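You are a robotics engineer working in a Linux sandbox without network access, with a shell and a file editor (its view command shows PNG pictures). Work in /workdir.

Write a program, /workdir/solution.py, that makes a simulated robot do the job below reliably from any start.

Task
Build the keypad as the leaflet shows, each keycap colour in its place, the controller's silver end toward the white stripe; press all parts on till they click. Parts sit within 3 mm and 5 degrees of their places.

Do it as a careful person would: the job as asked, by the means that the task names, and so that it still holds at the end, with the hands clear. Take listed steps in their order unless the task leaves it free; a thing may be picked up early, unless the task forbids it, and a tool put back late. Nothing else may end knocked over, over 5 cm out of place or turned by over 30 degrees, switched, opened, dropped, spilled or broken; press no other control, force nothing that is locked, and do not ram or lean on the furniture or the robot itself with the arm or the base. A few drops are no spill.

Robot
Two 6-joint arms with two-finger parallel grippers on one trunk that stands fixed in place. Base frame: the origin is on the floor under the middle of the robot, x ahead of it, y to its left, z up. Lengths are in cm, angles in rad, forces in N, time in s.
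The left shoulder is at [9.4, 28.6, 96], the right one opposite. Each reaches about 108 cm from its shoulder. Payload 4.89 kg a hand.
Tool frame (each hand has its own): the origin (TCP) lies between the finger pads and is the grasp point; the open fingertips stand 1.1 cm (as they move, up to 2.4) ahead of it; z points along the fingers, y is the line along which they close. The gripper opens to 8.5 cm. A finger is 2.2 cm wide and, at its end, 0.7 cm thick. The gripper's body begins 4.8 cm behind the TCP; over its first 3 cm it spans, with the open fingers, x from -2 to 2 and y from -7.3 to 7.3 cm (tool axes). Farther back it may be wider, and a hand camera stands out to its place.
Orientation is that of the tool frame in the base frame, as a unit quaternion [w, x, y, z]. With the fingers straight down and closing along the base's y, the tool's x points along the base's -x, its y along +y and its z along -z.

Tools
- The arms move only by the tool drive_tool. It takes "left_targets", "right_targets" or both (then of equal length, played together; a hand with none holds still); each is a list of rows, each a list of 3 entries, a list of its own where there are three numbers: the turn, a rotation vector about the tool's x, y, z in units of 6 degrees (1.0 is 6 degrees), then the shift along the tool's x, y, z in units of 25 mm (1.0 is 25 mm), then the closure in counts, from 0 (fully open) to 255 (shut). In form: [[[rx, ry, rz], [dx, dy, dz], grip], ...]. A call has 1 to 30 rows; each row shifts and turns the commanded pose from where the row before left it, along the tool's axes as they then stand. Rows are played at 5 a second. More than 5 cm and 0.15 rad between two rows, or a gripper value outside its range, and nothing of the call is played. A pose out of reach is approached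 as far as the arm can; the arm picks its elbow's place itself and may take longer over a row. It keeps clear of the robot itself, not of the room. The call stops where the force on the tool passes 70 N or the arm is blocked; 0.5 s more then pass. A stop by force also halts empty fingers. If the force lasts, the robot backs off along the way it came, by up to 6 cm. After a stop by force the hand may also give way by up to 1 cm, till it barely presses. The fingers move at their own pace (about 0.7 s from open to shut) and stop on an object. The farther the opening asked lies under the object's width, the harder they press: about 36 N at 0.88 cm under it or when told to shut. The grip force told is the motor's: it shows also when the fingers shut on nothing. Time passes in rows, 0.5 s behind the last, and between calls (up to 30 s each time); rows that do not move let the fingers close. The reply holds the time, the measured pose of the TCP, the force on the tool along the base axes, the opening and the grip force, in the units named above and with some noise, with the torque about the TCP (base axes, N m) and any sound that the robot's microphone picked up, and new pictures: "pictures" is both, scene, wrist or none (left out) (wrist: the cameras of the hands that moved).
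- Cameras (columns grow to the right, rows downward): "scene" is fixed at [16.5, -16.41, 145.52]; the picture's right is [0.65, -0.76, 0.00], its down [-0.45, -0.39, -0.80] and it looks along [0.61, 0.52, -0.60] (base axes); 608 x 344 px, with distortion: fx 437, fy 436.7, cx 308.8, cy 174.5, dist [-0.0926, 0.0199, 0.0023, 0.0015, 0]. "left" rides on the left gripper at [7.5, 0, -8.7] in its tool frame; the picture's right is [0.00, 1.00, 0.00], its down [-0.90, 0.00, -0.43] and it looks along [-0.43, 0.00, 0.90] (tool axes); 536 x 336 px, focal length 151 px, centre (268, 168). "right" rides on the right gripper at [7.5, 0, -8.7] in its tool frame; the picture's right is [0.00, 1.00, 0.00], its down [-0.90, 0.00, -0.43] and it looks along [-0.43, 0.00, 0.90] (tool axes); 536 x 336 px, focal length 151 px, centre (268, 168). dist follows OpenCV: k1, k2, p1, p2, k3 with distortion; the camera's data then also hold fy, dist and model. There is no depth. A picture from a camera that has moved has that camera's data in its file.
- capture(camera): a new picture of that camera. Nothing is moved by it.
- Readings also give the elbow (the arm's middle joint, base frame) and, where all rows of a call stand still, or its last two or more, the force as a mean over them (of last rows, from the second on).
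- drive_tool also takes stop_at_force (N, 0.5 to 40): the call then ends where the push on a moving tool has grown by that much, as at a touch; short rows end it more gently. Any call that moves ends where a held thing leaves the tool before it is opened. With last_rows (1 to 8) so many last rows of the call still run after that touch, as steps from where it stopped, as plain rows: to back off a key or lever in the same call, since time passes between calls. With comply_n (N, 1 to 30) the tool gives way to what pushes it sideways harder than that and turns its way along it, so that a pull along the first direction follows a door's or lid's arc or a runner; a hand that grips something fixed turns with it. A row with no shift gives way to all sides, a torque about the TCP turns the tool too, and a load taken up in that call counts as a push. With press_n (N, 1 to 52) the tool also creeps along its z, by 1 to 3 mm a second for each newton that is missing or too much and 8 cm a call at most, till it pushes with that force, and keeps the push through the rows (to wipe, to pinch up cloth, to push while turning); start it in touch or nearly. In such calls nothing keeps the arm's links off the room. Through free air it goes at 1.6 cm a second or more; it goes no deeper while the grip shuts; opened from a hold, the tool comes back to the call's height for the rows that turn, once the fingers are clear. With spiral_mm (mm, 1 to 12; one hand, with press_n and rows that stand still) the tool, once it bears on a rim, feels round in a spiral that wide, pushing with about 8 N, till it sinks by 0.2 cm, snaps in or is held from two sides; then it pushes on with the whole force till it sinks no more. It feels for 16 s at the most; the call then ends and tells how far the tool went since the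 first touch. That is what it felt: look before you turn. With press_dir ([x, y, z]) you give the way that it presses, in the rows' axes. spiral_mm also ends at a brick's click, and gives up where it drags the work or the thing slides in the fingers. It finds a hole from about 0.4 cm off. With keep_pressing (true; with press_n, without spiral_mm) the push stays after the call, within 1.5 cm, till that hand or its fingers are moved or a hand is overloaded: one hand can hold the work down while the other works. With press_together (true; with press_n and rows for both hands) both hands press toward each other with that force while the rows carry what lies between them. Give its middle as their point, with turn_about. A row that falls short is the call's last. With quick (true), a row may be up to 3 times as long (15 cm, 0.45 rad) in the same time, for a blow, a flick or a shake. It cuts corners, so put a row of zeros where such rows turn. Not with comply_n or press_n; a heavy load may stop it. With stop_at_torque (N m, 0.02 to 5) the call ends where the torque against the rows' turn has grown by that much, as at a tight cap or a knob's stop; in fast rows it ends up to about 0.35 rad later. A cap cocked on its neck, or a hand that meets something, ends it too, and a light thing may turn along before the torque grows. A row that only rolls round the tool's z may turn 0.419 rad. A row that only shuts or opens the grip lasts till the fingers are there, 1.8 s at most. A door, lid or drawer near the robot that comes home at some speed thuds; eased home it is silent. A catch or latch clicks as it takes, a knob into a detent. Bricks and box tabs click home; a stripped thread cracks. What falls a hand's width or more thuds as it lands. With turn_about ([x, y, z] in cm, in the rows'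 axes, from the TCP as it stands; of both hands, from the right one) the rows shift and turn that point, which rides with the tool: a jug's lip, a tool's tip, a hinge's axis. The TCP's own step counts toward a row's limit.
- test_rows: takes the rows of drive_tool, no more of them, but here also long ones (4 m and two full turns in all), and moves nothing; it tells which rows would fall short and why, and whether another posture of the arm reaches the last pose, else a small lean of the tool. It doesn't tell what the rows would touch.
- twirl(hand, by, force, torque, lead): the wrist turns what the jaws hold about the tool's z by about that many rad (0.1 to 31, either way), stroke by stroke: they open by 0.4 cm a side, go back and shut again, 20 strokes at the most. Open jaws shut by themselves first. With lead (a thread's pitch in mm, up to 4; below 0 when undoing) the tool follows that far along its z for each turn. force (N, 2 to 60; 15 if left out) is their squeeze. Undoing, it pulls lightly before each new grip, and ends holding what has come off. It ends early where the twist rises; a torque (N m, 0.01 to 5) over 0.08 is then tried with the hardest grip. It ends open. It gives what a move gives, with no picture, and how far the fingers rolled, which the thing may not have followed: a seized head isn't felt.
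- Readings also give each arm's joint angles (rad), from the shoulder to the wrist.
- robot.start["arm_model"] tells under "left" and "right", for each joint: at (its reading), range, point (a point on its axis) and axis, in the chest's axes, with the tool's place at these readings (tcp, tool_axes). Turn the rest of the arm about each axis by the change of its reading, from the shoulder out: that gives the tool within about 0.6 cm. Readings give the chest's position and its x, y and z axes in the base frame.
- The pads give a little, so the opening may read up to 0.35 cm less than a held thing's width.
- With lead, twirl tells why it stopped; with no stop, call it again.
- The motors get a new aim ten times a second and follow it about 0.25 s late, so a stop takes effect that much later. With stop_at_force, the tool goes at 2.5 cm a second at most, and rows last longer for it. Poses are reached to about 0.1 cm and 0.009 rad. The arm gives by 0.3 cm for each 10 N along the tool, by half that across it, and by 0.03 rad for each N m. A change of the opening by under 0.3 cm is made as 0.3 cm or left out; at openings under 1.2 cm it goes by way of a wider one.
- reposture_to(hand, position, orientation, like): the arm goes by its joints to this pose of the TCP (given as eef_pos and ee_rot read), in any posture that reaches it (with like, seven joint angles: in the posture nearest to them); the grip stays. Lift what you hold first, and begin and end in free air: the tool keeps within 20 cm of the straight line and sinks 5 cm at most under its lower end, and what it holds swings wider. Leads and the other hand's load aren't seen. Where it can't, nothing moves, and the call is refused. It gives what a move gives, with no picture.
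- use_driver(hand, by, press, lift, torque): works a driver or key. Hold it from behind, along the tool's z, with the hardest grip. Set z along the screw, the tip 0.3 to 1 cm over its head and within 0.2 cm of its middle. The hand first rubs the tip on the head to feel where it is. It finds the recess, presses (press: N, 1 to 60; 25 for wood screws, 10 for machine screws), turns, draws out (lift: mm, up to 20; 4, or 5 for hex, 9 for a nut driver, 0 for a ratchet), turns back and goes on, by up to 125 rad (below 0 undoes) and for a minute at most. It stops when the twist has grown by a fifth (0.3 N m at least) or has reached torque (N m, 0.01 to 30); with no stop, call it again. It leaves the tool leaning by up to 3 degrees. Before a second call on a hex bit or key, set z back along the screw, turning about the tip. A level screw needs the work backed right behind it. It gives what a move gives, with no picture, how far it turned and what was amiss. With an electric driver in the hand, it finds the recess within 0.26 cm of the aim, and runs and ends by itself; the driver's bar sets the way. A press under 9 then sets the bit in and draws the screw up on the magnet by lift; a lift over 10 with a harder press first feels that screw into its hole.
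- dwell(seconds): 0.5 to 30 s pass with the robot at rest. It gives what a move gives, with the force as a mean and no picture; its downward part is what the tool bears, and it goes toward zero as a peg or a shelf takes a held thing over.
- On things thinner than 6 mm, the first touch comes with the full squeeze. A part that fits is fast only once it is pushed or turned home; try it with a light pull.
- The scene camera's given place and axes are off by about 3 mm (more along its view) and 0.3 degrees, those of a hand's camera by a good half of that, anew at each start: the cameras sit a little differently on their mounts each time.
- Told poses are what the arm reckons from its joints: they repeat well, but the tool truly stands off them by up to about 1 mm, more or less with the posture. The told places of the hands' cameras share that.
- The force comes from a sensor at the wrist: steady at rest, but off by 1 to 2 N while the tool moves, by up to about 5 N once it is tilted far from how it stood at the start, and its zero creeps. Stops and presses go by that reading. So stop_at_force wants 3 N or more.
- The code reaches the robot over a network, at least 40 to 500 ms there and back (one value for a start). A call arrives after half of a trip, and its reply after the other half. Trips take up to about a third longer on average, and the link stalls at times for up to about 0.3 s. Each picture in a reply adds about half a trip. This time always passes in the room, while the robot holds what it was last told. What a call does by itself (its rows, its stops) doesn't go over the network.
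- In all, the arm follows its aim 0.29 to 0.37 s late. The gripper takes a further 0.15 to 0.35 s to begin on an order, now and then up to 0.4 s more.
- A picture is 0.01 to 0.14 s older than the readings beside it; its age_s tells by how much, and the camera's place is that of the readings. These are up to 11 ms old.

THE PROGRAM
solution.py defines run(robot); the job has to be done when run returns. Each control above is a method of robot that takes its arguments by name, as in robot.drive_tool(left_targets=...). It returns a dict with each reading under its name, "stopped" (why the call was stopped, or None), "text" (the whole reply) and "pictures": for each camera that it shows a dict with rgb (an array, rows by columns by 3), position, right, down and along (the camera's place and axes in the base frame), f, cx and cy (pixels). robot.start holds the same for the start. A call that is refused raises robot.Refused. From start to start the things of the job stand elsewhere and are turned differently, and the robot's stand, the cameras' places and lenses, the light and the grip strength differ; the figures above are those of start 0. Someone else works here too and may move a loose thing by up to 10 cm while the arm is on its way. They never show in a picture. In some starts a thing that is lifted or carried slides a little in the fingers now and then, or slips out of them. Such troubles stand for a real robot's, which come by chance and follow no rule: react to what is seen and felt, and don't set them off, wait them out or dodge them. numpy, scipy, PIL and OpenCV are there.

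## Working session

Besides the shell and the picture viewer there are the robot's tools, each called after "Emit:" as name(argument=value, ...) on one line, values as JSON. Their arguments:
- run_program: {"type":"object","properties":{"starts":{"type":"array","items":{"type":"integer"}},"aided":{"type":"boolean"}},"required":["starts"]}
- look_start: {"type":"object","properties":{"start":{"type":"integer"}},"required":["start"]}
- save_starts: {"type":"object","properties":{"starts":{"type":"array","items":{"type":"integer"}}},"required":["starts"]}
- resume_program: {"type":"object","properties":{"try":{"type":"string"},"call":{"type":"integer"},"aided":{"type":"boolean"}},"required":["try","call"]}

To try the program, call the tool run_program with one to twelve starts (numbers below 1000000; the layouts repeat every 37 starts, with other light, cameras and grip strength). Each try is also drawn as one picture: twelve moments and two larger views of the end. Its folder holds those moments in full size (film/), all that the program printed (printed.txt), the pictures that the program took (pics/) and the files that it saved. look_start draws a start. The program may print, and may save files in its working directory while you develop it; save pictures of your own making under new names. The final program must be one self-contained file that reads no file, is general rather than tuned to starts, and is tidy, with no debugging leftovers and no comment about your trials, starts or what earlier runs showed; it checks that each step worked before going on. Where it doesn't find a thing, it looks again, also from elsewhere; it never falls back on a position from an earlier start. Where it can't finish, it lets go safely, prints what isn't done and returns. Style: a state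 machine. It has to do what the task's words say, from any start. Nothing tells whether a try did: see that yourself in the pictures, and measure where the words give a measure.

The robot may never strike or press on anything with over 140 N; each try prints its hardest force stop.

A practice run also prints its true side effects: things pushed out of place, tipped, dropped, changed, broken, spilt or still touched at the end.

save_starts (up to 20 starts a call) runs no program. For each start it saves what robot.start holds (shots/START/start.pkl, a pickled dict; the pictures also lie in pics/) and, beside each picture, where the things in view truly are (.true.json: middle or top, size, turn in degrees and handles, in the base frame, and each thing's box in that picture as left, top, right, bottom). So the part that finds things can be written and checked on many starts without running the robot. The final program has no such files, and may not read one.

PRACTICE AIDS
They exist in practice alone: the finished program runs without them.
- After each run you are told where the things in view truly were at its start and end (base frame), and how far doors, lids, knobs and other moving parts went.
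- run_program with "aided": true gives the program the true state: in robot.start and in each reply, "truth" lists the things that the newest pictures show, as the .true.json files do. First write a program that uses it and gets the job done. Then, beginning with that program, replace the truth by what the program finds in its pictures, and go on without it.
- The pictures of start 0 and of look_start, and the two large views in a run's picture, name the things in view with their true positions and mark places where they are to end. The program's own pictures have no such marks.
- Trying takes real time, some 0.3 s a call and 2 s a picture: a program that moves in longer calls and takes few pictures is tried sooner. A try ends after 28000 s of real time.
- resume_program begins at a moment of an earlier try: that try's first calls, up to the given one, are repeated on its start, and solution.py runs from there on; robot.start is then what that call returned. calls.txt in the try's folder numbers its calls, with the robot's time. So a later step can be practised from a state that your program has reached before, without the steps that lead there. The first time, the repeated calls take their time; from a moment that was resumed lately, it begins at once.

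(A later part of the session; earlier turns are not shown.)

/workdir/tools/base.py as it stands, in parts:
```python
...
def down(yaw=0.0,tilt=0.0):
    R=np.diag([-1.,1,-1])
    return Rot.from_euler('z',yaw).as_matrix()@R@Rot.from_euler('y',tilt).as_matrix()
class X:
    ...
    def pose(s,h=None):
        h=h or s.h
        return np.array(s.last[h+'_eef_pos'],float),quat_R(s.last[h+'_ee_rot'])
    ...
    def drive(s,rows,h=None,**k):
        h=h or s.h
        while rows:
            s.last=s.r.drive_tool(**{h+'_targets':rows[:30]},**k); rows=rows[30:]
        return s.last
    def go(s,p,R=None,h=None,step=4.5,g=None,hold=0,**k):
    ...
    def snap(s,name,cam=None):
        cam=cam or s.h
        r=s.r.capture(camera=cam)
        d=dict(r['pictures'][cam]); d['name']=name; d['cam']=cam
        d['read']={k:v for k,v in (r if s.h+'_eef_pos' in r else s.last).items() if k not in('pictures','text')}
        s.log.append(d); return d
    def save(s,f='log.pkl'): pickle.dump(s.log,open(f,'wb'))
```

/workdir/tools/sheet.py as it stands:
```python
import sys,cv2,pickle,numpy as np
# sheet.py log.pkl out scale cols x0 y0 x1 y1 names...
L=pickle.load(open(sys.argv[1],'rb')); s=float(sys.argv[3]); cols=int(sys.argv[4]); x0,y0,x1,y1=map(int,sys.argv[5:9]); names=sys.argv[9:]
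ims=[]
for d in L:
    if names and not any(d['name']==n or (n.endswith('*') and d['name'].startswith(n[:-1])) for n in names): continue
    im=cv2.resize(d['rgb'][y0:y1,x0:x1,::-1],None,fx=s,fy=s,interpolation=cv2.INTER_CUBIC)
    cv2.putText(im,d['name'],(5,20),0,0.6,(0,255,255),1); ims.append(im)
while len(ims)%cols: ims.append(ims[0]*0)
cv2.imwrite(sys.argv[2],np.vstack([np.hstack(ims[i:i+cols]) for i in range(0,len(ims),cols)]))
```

View /workdir/v/a.png

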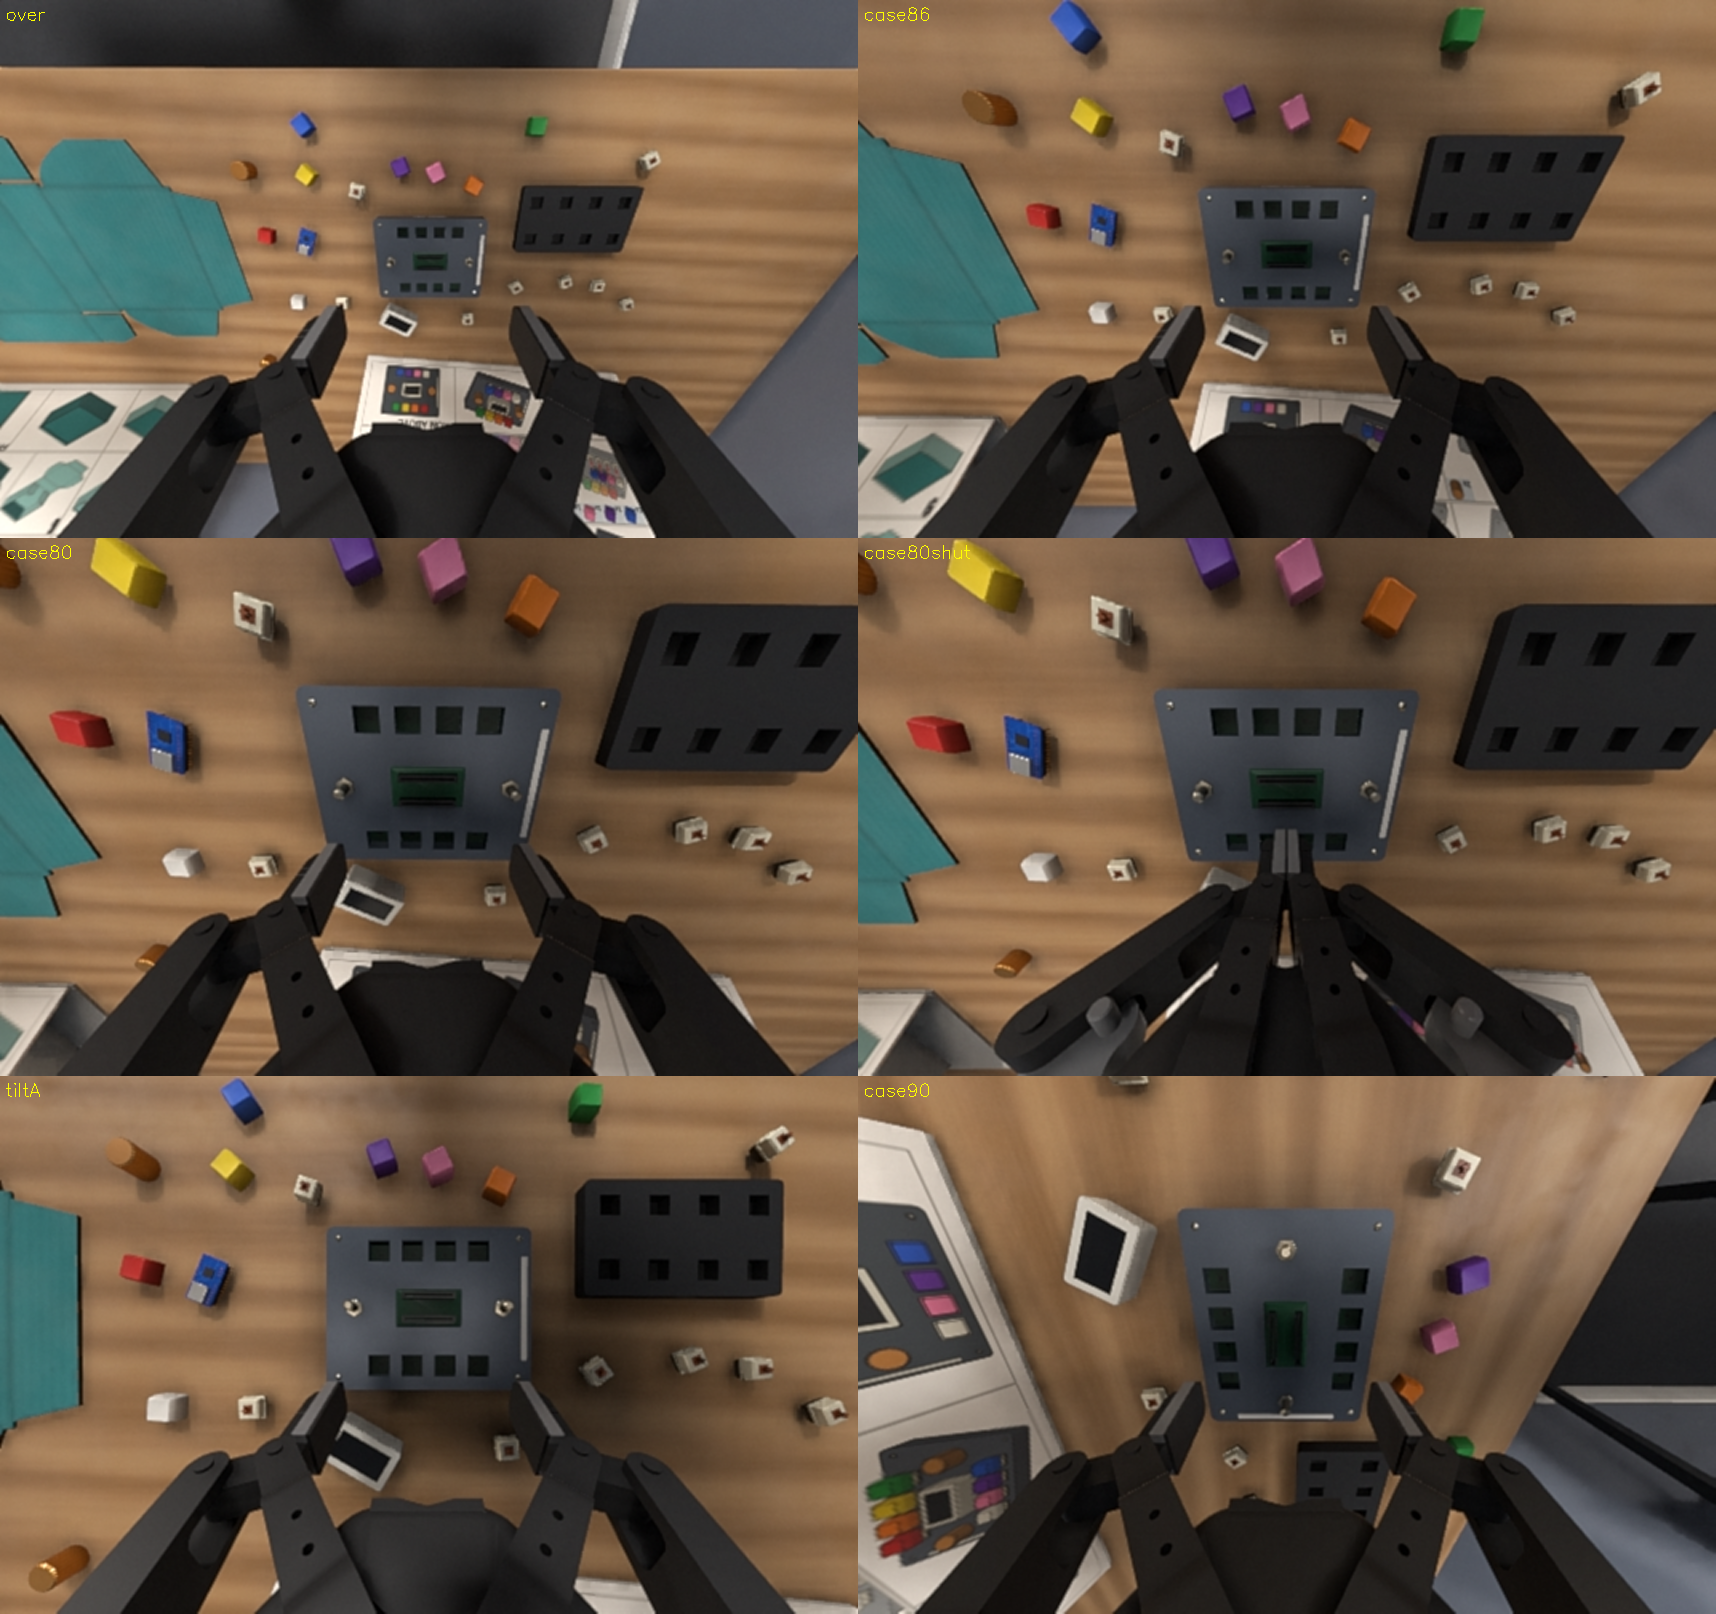

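View /workdir/v/b.png

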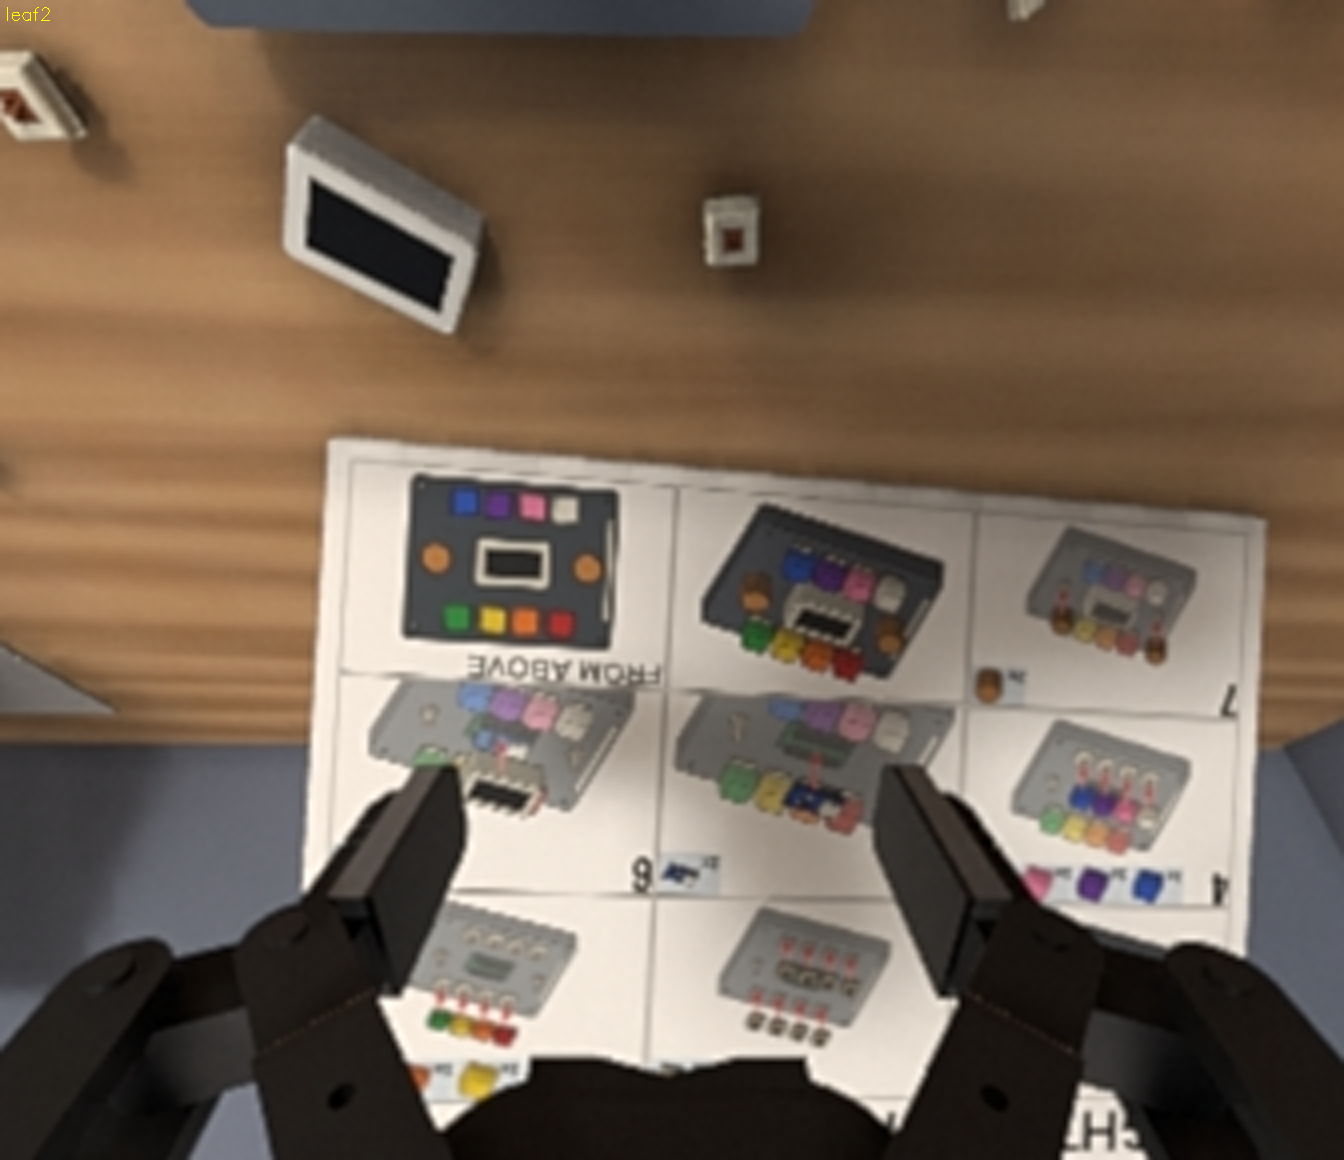

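View /workdir/v/c.png

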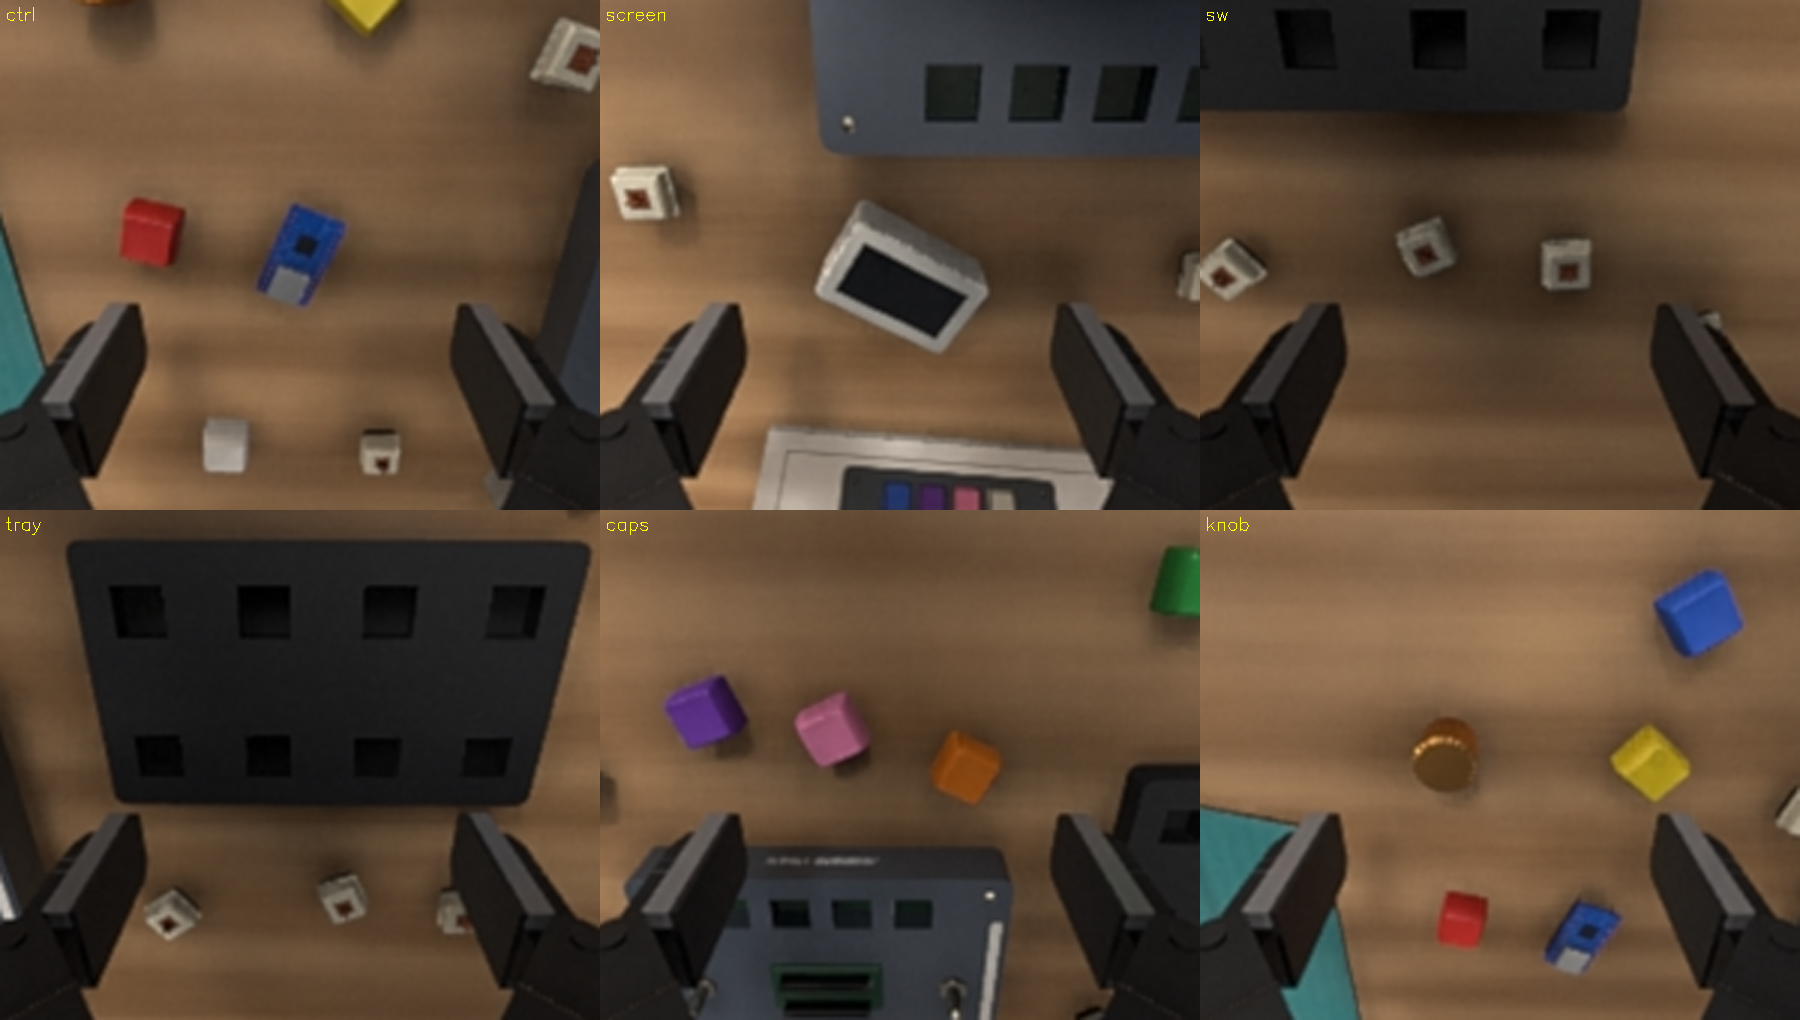

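```bash
cd /workdir; cat tools/base.py > solution.py; cat >> solution.py <<'E'
def campose(x,cam,R):
    return np.array(cam)-R@np.array([7.5,0,-8.7])
def run(robot):
    x=X(robot)
    x.go([75,36,95],down())
    for i,yaw in enumerate([0,np.pi/2,np.pi*0.9,0,-np.pi/2,-np.pi*0.9]):
        R=down(yaw); d=Rot.from_euler('z',yaw).apply([1,0,0])
        x.go(np.array([79.5,36.2,84])+4*d,R); x.go(np.array([79.5,36.2,79.5])+4*d,R,hold=2); x.snap(f'cal{i}')
        x.go(np.array([79.5,36.2,84])+4*d,R)
    x.go([79.5,36.2,90],down(0),g=255)
    # touches
    for n,p in dict(table=[66,30],case=[77.6,31.9],centre=[79.5,36.2],shaft=[79.5,31.5]).items():
        x.go([p[0],p[1],82],down(0,0),g=255)
        r=x.go([p[0],p[1],75],down(0,0),step=0.25,stop_at_force=4); print(n,r['text'].split('\n')[:8])
        r=robot.dwell(seconds=0.5); x.last=r; print(r['left_eef_pos'],r['left_contact_force'])
        x.go([p[0],p[1],84],down(0,0))
    x.go([70,36,92],down(),g=0)
    # low side views
    R=down(0,-0.5)
    for n,c in dict(s_caps=[64,38,79.5],s_sw=[66,27.7,79.5],s_ctrl=[72.5,19,79.5],s_knob=[63.5,16,79.5],s_sw2=[63,60.3,79]).items():
        p=campose(x,c,R)+[0,0,1.5]
        x.go(p+[0,0,6],R); x.go(p,R,stop_at_force=5); x.snap(n); x.go(p+[0,0,6],R)
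    x.go([70,36,95],down())
    x.save()
E
```

```text
(no output)
```

Emit:
run_program(starts=[0], aided=true)

```text
start 0: the program ran to its end; ended at 110 s after 64 calls; force stops 0; side effects: none; picture: runs/005_start0/film.png
truly, at the start (base frame, cm): keypad case middle [79.5, 36.2, 75.7], turned -90.0 degrees; controller board middle [77.4, 20.4, 74.6], turned 158.0 degrees; keypad screen middle [89.4, 31.6, 75.0], turned 60.0 degrees; key switch middle [86.6, 64.3, 74.9], turned 115.0 degrees; red keycap middle [76.6, 15.5, 74.6], turned -104.0 degrees; key switch middle [67.9, 60.3, 74.9], turned 37.0 degrees; orange keycap middle [70.6, 41.2, 74.6], turned -26.0 degrees; key switch middle [83.0, 54.7, 74.9], turned -157.0 degrees; yellow keycap middle [69.4, 22.1, 74.6], turned 139.0 degrees; key switch middle [89.2, 41.8, 74.9], turned 96.0 degrees; green keycap middle [64.6, 47.4, 74.6], turned -3.0 degrees; key switch middle [83.6, 59.2, 74.9], turned 4.0 degrees; white keycap middle [86.6, 17.3, 74.6], turned 176.0 degrees; key switch middle [83.8, 48.0, 74.9], turned -54.0 degrees; pink keycap middle [69.2, 36.8, 74.6], turned 26.0 degrees; key switch middle [71.1, 27.7, 74.9], turned 162.0 degrees
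truly, at the end (base frame, cm): keypad case middle [79.5, 36.2, 75.7], turned -90.0 degrees; controller board middle [77.4, 20.4, 74.6], turned 158.0 degrees; keypad screen middle [89.4, 31.6, 75.0], turned 60.0 degrees; key switch middle [86.6, 64.3, 74.9], turned 115.0 degrees; red keycap middle [76.6, 15.5, 74.6], turned -104.0 degrees; key switch middle [67.9, 60.3, 74.9], turned 37.0 degrees; orange keycap middle [70.6, 41.2, 74.6], turned -26.0 degrees; key switch middle [83.0, 54.7, 74.9], turned -157.0 degrees; yellow keycap middle [69.4, 22.1, 74.6], turned 139.0 degrees; key switch middle [89.2, 41.8, 74.9], turned 96.0 degrees; green keycap middle [64.6, 47.4, 74.6], turned -3.0 degrees; key switch middle [83.6, 59.2, 74.9], turned 4.0 degrees; white keycap middle [86.6, 17.3, 74.6], turned 176.0 degrees; key switch middle [83.8, 48.0, 74.9], turned -54.0 degrees; pink keycap middle [69.2, 36.8, 74.6], turned 26.0 degrees; key switch middle [71.1, 27.7, 74.9], turned 162.0 degrees
   0.   ] None t 74.0 F [-0.9, -0.3, -0.1] w 0.0 29.3
go [70 36 92] err [-0.04 -0.05 -0.04] [ 0.008 -0.006  0.   ] None t 75.4 F [-0.6, -0.1, 0.2] w 8.49 0.1
go [74.75 38.   82.96] err [-0.013  0.     0.009] [0.     0.0071 0.    ] None t 77.0 F [-0.1, -1.1, 0.4] w 8.49 0.1
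go [74.75 38.   76.96] err [ 0.037 -0.01   0.539] [ 0.     -0.0055  0.    ] stopped in row 2 (left hand): the force on the tool changed by as much as was asked; the commanded pose now lies on the row's line, as far along as the tool got t 80.3 F [-0.5, -0.9, 1.8] w 8.49 0.6
go [74.75 38.   82.96] err [-0.043 -0.03   0.009] [-0.0068  0.0008  0.0024] None t 81.8 F [0.1, -1.3, -0.1] w 8.49 0.1
go [76.75 27.7  82.96] err [ 0.017 -0.02  -0.091] [0.0058 0.0047 0.0015] None t 83.2 F [-0.2, -0.7, 0.4] w 8.49 0.0
go [76.75 27.7  76.96] err [0.037 0.    0.519] [ 0.0019 -0.003   0.0005] stopped in row 2 (left hand): the force on the tool changed by as much as was asked; the commanded pose now lies on the row's line, as far along as the tool got t 86.5 F [0.2, -1.1, 2.6] w 8.49 0.0
go [76.75 27.7  82.96] err [-0.003  0.    -0.041] [-0.0024 -0.003   0.0014] None t 87.9 F [-0.9, -1.3, 0.6] w 8.49 0.1
go [83.25 19.   82.96] err [ 0.027  0.03  -0.041] [-0.0005  0.0047  0.0019] None t 89.4 F [-0.3, -1.6, 0.4] w 8.49 0.0
go [83.25 19.   76.96] err [0.007 0.01  0.039] [-0.0024  0.0008  0.0014] None t 92.6 F [-0.1, -1.4, 0.5] w 8.49 0.0
go [83.25 19.   82.96] err [-0.073 -0.04  -0.031] [ 0.0044 -0.0035 -0.0092] None t 94.0 F [0.6, -0.9, -0.2] w 8.49 0.1
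go [74.25 16.   82.96] err [0.047 0.03  0.069] [-0.0024  0.0008  0.0014] None t 95.5 F [-0.1, -1.1, 0.3] w 8.49 0.0
go [74.25 16.   76.96] err [-0.003 -0.02  -0.021] [-0.0005  0.0028  0.0019] None t 98.7 F [-0.4, -0.5, 0.8] w 8.49 0.2
go [74.25 16.   82.96] err [-0.023 -0.03  -0.001] [-0.0005  0.0028  0.0019] None t 100.2 F [0.1, -0.5, -0.1] w 8.49 0.0
go [73.75 60.3  82.46] err [ 0.147 -0.01   0.179] [ 0.0039 -0.0055  0.001 ] None t 103.1 F [-0.1, -1.4, 0.3] w 8.49 0.0
go [73.75 60.3  76.46] err [-0.023 -0.01   0.399] [-0.0039  0.0008 -0.001 ] stopped in row 2 (left hand): the force on the tool changed by as much as was asked; the commanded pose now lies on the row's line, as far along as the tool got t 106.5 F [-0.2, -0.2, 2.0] w 8.49 0.2
go [73.75 60.3  82.46] err [ 0.017 -0.01   0.009] [-0.0019  0.0008 -0.0005] None t 108.0 F [0.2, -0.6, 0.0] w 8.49 0.1
go [70 36 95] err [-0.09 -0.09 -0.14] [0.006 0.    0.   ] None t 110.2 F [-0.2, -0.7, 0.2] w 8.49 0.0
```

```bash
cd /workdir; sed -n 18,48p runs/005_start0/printed.txt | cut -c1-330; python3 tools/sheet.py runs/005_start0/log.pkl v/a.png 3 2 118 0 418 200 's_*'
```

```text
go [75.7  34.96 79.5 ] err [ 0.014  0.016 -0.05 ] [-0.0017 -0.0023 -0.001 ] None t 36.1 F [-1.0, -0.3, -0.4] w 8.52 0.0
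go [75.7  34.96 84.  ] err [-0.026  0.006  0.05 ] [-0.0017 -0.0023 -0.001 ] None t 37.5 F [-0.9, -0.6, -0.7] w 8.52 0.1
go [79.5 36.2 90. ] err [ 0.01 -0.08 -0.11] [0.002 0.004 0.   ] None t 42.5 F [-0.8, -0.8, -0.1] w 0.0 28.7
go [66 30 82] err [0.   0.03 0.01] [0.004 0.    0.   ] None t 44.1 F [0.0, -0.7, 0.3] w 0.0 28.7
go [66 30 75] err [ 0.02 -0.02  1.4 ] [0.002 0.004 0.   ] stopped in row 26 (left hand): the force on the tool changed by as much as was asked; the commanded pose now lies on the row's line, as far along as the tool got t 49.9 F [-0.5, -0.2, 0.7] w 0.0 29.4
table ['clock: 49.9', 'left_eef_pos: [66.02, 29.98, 76.4]', 'left_ee_rot: [-0.002, 0.0, 1.0, 0.001]', 'left_contact_force: [-0.5, -0.2, 0.7]', 'left_ft_torque: [0.04, -0.08, 0.03]', 'left_width: 0.0', 'left_finger_force: 29.4', 'left_joint angles: [-0.023, 0.618, 0.0, 1.826, 2.44, 1.573, -0.023]']
[66.02, 29.97, 76.4] [-0.5, -0.2, 0.1]
go [66 30 84] err [-0.07  0.1  -0.02] [-0.006 -0.004  0.   ] None t 52.3 F [-0.4, -1.1, 0.3] w 0.0 29.0
go [77.6 31.9 82. ] err [0.07 0.   0.  ] [0.002 0.    0.   ] None t 53.7 F [-0.9, -0.4, -0.3] w 0.0 29.0
go [77.6 31.9 75. ] err [ 0.04 -0.02  3.39] [ 0.002 -0.004  0.   ] stopped in row 17 (left hand): the force on the tool changed by as much as was asked; the commanded pose now lies on the row's line, as far along as the tool got t 57.9 F [-0.5, -0.3, 0.2] w 0.0 28.5
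case ['clock: 57.9', 'left_eef_pos: [77.64, 31.88, 78.39]', 'left_ee_rot: [0.002, 0.0, 1.0, 0.001]', 'left_contact_force: [-0.5, -0.3, 0.2]', 'left_ft_torque: [0.04, -0.12, 0.01]', 'left_width: 0.0', 'left_finger_force: 28.5', 'left_joint angles: [-0.045, 0.778, 0.0, 1.443, 2.224, 1.573, -0.045]']
[77.64, 31.88, 78.39] [-0.4, 0.2, 0.1]
go [77.6 31.9 84. ] err [-0.01  0.02 -0.04] [-0.004  0.004  0.   ] None t 60.2 F [-0.1, -0.7, 0.5] w 0.0 28.4
go [79.5 36.2 82. ] err [0.02 0.02 0.05] [ 0.002 -0.002 -0.002] None t 61.5 F [-0.5, -0.5, 0.5] w 0.0 28.6
go [79.5 36.2 75. ] err [0.08 0.05 4.11] [ 0.002 -0.004  0.   ] stopped in row 15 (left hand): the force on the tool changed by as much as was asked; the commanded pose now lies on the row's line, as far along as the tool got t 65.1 F [-0.4, -0.2, 1.7] w 0.0 25.8
centre ['clock: 65.1', 'left_eef_pos: [79.58, 36.25, 79.11]', 'left_ee_rot: [0.002, 0.0, 1.0, 0.001]', 'left_contact_force: [-0.4, -0.2, 1.7]', 'left_ft_torque: [0.05, -0.06, 0.03]', 'left_width: 0.0', 'left_finger_force: 25.8', 'left_joint angles: [-0.105, 0.796, 0.0, 1.386, 2.185, 1.573, -0.105]']
[79.57, 36.25, 79.11] [-0.5, -0.3, 0.9]
go [79.5 36.2 84. ] err [-0.06 -0.01 -0.01] [0.004 0.006 0.   ] None t 67.5 F [-0.4, -0.7, -0.4] w 0.0 29.0
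go [79.5 31.5 82. ] err [ 0.03 -0.02  0.01] [-0.002  0.     0.   ] None t 68.7 F [-0.6, -0.2, 0.2] w 0.0 29.1
go [79.5 31.5 75. ] err [ 0.08 -0.04  4.8 ] [-0.004  0.     0.   ] stopped in row 12 (left hand): the force on the tool changed by as much as was asked; the commanded pose now lies on the row's line, as far along as the tool got t 71.8 F [-0.6, -0.5, 0.9] w 0.0 29.3
shaft ['clock: 71.8', 'left_eef_pos: [79.58, 31.46, 79.8]', 'left_ee_rot: [0.0, 0.0, 1.0, -0.002]', 'left_contact_force: [-0.6, -0.5, 0.9]', 'left_ft_torque: [0.07, -0.08, 0.01]', 'left_width: 0.0', 'left_finger_force: 29.3', 'left_joint angles: [-0.04, 0.799, 0.0, 1.358, 2.155, 1.567, -0.042]']
[79.57, 31.45, 79.8] [-0.3, -0.7, 0.4]
go [79.5 31.5 84. ] err [-0.06  0.04 -0.02] [-0.004  0.     0.   ] None t 74.0 F [-0.9, -0.3, -0.1] w 0.0 29.3
go [70 36 92] err [-0.04 -0.05 -0.04] [ 0.008 -0.006  0.   ] None t 75.4 F [-0.6, -0.1, 0.2] w 8.49 0.1
go [74.75 38.   82.96] err [-0.013  0.     0.009] [0.     0.0071 0.    ] None t 77.0 F [-0.1, -1.1, 0.4] w 8.49 0.1
go [74.75 38.   76.96] err [ 0.037 -0.01   0.539] [ 0.     -0.0055  0.    ] stopped in row 2 (left hand): the force on the tool changed by as much as was asked; the commanded pose now lies on the row's line, as far along as the tool got t 80.3 F [-0.5, -0.9, 1.8] w 8.49 0.6
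go [74.75 38.   82.96] err [-0.043 -0.03   0.009] [-0.0068  0.0008  0.0024] None t 81.8 F [0.1, -1.3, -0.1] w 8.49 0.1
go [76.75 27.7  82.96] err [ 0.017 -0.02  -0.091] [0.0058 0.0047 0.0015] None t 83.2 F [-0.2, -0.7, 0.4] w 8.49 0.0
go [76.75 27.7  76.96] err [0.037 0.    0.519] [ 0.0019 -0.003   0.0005] stopped in row 2 (left hand): the force on the tool changed by as much as was asked; the commanded pose now lies on the row's line, as far along as the tool got t 86.5 F [0.2, -1.1, 2.6] w 8.49 0.0
go [76.75 27.7  82.96] err [-0.003  0.    -0.041] [-0.0024 -0.003   0.0014] None t 87.9 F [-0.9, -1.3, 0.6] w 8.49 0.1
go [83.25 19.   82.96] err [ 0.027  0.03  -0.041] [-0.0005  0.0047  0.0019] None t 89.4 F [-0.3, -1.6, 0.4] w 8.49 0.0
```

View /workdir/v/a.png

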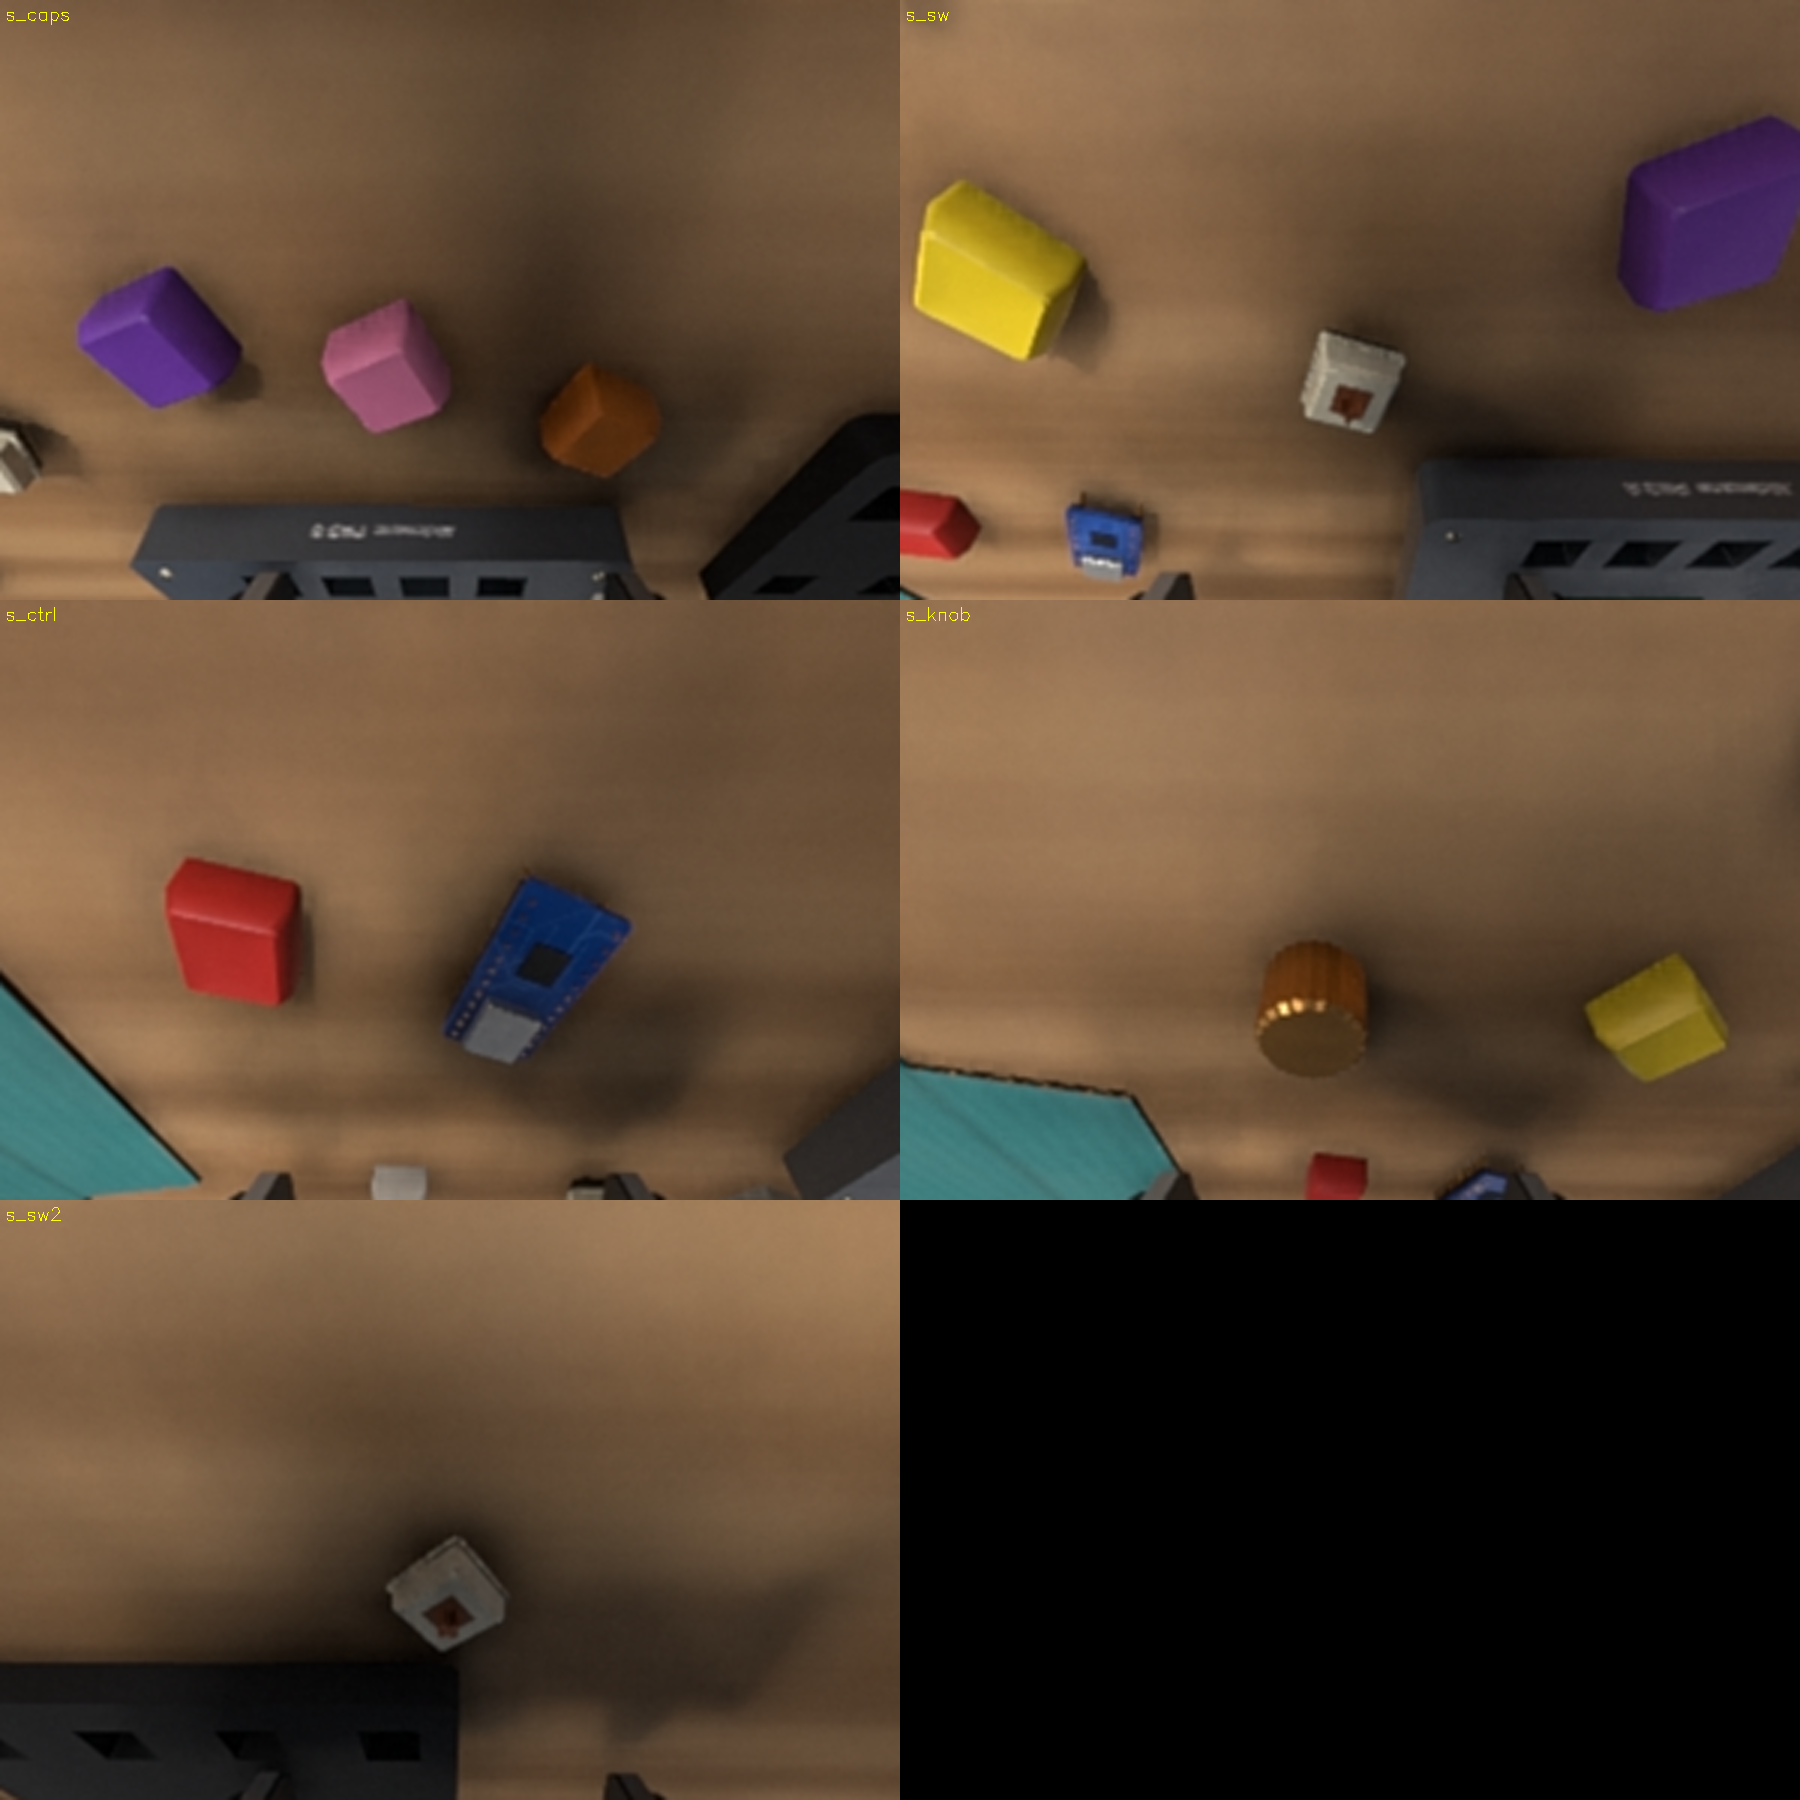

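```bash
cd /workdir; cat tools/base.py > solution.py; cat >> solution.py <<'E'
def run(robot):
    x=X(robot)
    x.go([75,36,90],down())
    def z(n=1,d=(0,0,0)):
        r=x.drive([[[0,0,0],[v/2.5 for v in d],0]]+[[[0,0,0],[0,0,0],0]]*(n-1)); print('rel',d,n,r['left_eef_pos'],r['left_ee_rot'],r['clock'])
    for i in range(3): z()
    for i in range(4): z(1,(0.05,0,0))
    for i in range(4): z(1,(-0.05,0,0))
    for i in range(3): z(1,(0,0,2)); z(1,(0,0,-2))
    for i in range(3): z(4,(0,0,2)); z(4,(0,0,-2))
    for i in range(2): z(1,(0,4,0)); z(1); z(1,(0,-4,0)); z(1)
    for g in range(0,256,32):
        r=x.drive([[[0,0,0],[0,0,0],g]]); print(g,r['left_width'],r['clock'])
    x.go([75,36,95],down(),g=0)
    Rr=np.array([[0,0,1.],[1,0,0],[0,1,0]]).T
    cam=np.array([62,18,97.])
    x.go([56,0,100],Rr,h='right')
    x.go(cam-Rr@[7.5,0,-8.7]-[0,14,0],Rr,h='right')
    for n,(px,py,yaw,tip) in dict(sw=(71.1,27.7,162-180,0.7),cap=(69.4,22.1,139-180,0.2),ctrl=(77.4,20.4,158-180,0.5),scr=(89.4,31.6,60,0.8),knob=(68.7,16.3,0,0.5)).items():
        R=down(np.radians(yaw))
        x.go([px,py,90],R,g=120); x.go([px,py,80],R); x.snap(n+'_pre'); x.go([px,py,74+tip+2.42],R,stop_at_force=5); x.snap(n+'_at')
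        x.go([px,py,74+tip+2.42],R,g=255,hold=5); x.snap(n+'_grip')
        x.go([px,py,90],R); x.snap(n+'_held')
        x.go([62,30,104],down(-np.pi/2))
        x.go(cam-Rr@[7.5,0,-8.7],Rr,h='right')
        for k,t in enumerate([0,-0.6,-1.2]):
            R2=down(-np.pi/2,t)
            x.go(cam+[0,5,0]-R2@[0,0,2.4],R2); x.snap(f'{n}_show{k}','right')
        x.go([62,30,104],down(-np.pi/2))
        x.go(cam-Rr@[7.5,0,-8.7]-[0,14,0],Rr,h='right')
        x.go([px,py,90],R); x.go([px,py,78],R); x.go([px,py,74+tip+2.42],R,stop_at_force=5); x.go(x.pose()[0],R,g=120,hold=4); x.go([px,py,90],R)
        x.save()
E
```

```text
(no output)
```

Emit:
run_program(starts=[0])

```text
start 0: the program ran to its end; ended at 218 s after 163 calls; force stops 3, the hardest at 92 N; side effects: kit box was pushed out of place; pressed on beech bench with the arm or base; picture: runs/006_start0/film.png
truly, at the start (base frame, cm): keypad case middle [79.5, 36.2, 75.7], turned -90.0 degrees; controller board middle [77.4, 20.4, 74.6], turned 158.0 degrees; keypad screen middle [89.4, 31.6, 75.0], turned 60.0 degrees; key switch middle [86.6, 64.3, 74.9], turned 115.0 degrees; red keycap middle [76.6, 15.5, 74.6], turned -104.0 degrees; key switch middle [67.9, 60.3, 74.9], turned 37.0 degrees; orange keycap middle [70.6, 41.2, 74.6], turned -26.0 degrees; key switch middle [83.0, 54.7, 74.9], turned -157.0 degrees; yellow keycap middle [69.4, 22.1, 74.6], turned 139.0 degrees; key switch middle [89.2, 41.8, 74.9], turned 96.0 degrees; green keycap middle [64.6, 47.4, 74.6], turned -3.0 degrees; key switch middle [83.6, 59.2, 74.9], turned 4.0 degrees; white keycap middle [86.6, 17.3, 74.6], turned 176.0 degrees; key switch middle [83.8, 48.0, 74.9], turned -54.0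 degrees; pink keycap middle [69.2, 36.8, 74.6], turned 26.0 degrees; key switch middle [71.1, 27.7, 74.9], turned 162.0 degrees
truly, at the end (base frame, cm): keypad case middle [79.5, 36.2, 75.7], turned -90.0 degrees; controller board middle [77.7, 23.1, 74.8], turned -179.0 degrees; keypad screen middle [89.4, 31.7, 75.0], turned 60.0 degrees; key switch middle [86.6, 64.3, 74.9], turned 115.0 degrees; red keycap middle [77.3, 21.2, 74.6], turned -75.0 degrees; key switch middle [67.9, 60.3, 74.9], turned 37.0 degrees; orange keycap middle [70.6, 41.2, 74.6], turned -26.0 degrees; key switch middle [83.0, 54.7, 74.9], turned -157.0 degrees; yellow keycap middle [69.5, 22.1, 74.6], turned 139.0 degrees; key switch middle [89.2, 41.8, 74.9], turned 96.0 degrees; green keycap middle [64.6, 47.4, 74.6], turned -3.0 degrees; key switch middle [83.6, 59.2, 74.9], turned 4.0 degrees; key switch middle [83.8, 48.0, 74.9], turned -54.0 degrees; pink keycap middle [69.2, 36.8, 74.6], turned 26.0 degrees; key switch middle [71.2, 27.7, 74.9], turned 162.0 degrees; purple keycap middle [68.6, 32.8, 74.6], turned 21.0 degrees
9, -2.7] w 4.47 0.0
go [68.7  16.3  76.92] err [ 0.83 -0.61 11.01] [-0.012  0.034  0.018] stopped in row 3 (right hand): the arm was blocked (forearm on something outside); the commanded pose is now the measured one t 193.9 F [3.1, -3.3, 2.6] w 0.0 28.5
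go [68.7 16.3 90. ] err [ 0.03  0.21 -0.21] [-0.008 -0.012 -0.002] None t 195.2 F [7.4, 0.2, -1.3] w 0.0 28.5
go [ 62  30 104] err [  5.74 -10.86 -11.83] [ 0.1125 -0.0243  1.2982] stopped in row 5 (right hand): the force on the tool passed its limit at 92 N (the readings are from after the stop) (hand on the other arm); the commanded pose is now the measured one t 197.0 F [0.0, -1.2, -0.3] w 0.0 28.8
go [62.  26.7 89.5] err [-1.6  -2.24  3.57] [ 0.0632 -0.2177 -0.1555] None t 198.6 F [-17.9, -0.8, 4.6] w 8.4 0.1
go [62.  23.  99.4] err [ 4.36 -2.74 -4.2 ] [ 0.0202 -0.0461  0.6773] stopped in row 7 (right hand): the force on the tool passed its limit at 81 N (the readings are from after the stop) (hand on the other arm); the commanded pose is now the measured one t 200.6 F [4.4, -4.5, 2.5] w 0.0 28.1
go [62.   24.36 98.98] err [-0.04   0.085 -0.041] [ 0.0075  0.0036 -0.0026] None t 203.0 F [0.3, -0.4, -0.8] w 0.0 28.0
go [62.   25.24 97.87] err [-0.08  -0.057  0.05 ] [-0.0015  0.0074 -0.0017] None t 205.1 F [-2.4, -0.7, 2.9] w 0.0 28.4
go [ 62  30 104] err [ 0.09  0.01 -0.11] [0.0028 0.     0.0028] None t 207.9 F [-1.8, -0.8, -0.2] w 0.0 28.8
go [62.  12.7 89.5] err [-0.54  1.87  0.92] [-0.01  -0.052 -0.022] stopped in row 4 (right hand): the arm was blocked; the commanded pose is now the measured one t 209.6 F [0.6, 0.4, 1.5] w 8.49 0.1
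go [68.7 16.3 90. ] err [0.02 0.01 0.  ] [ 0.004 -0.004 -0.002] None t 212.8 F [-0.7, -0.6, 0.4] w 0.0 28.8
go [68.7 16.3 78. ] err [0.05 0.04 8.94] [-0.004 -0.004  0.   ] stopped in row 3 (right hand): the force on the tool passed its limit at 70 N (the readings are from after the stop) (hand on the other arm); the commanded pose is now the measured one t 214.0 F [-0.9, 0.6, 0.2] w 0.0 28.3
go [68.7  16.3  76.92] err [0.05 0.04 9.99] [-0.004 -0.004  0.   ] stopped in row 1 (left hand): the force on the tool changed by as much as was asked; the commanded pose now lies on the row's line, as far along as the tool got t 215.1 F [-0.4, 0.0, 0.0] w 0.0 28.3
go [68.75 16.34 86.91] err [ 0.12  0.41 -0.05] [-0.006  0.006  0.004] None t 216.9 F [2.0, 10.6, -2.4] w 4.44 0.0
go [68.7 16.3 90. ] err [-0.15 -0.5   0.04] [ 0.014 -0.004 -0.006] None t 218.1 F [-0.6, -0.1, -0.1] w 4.56 0.1
```

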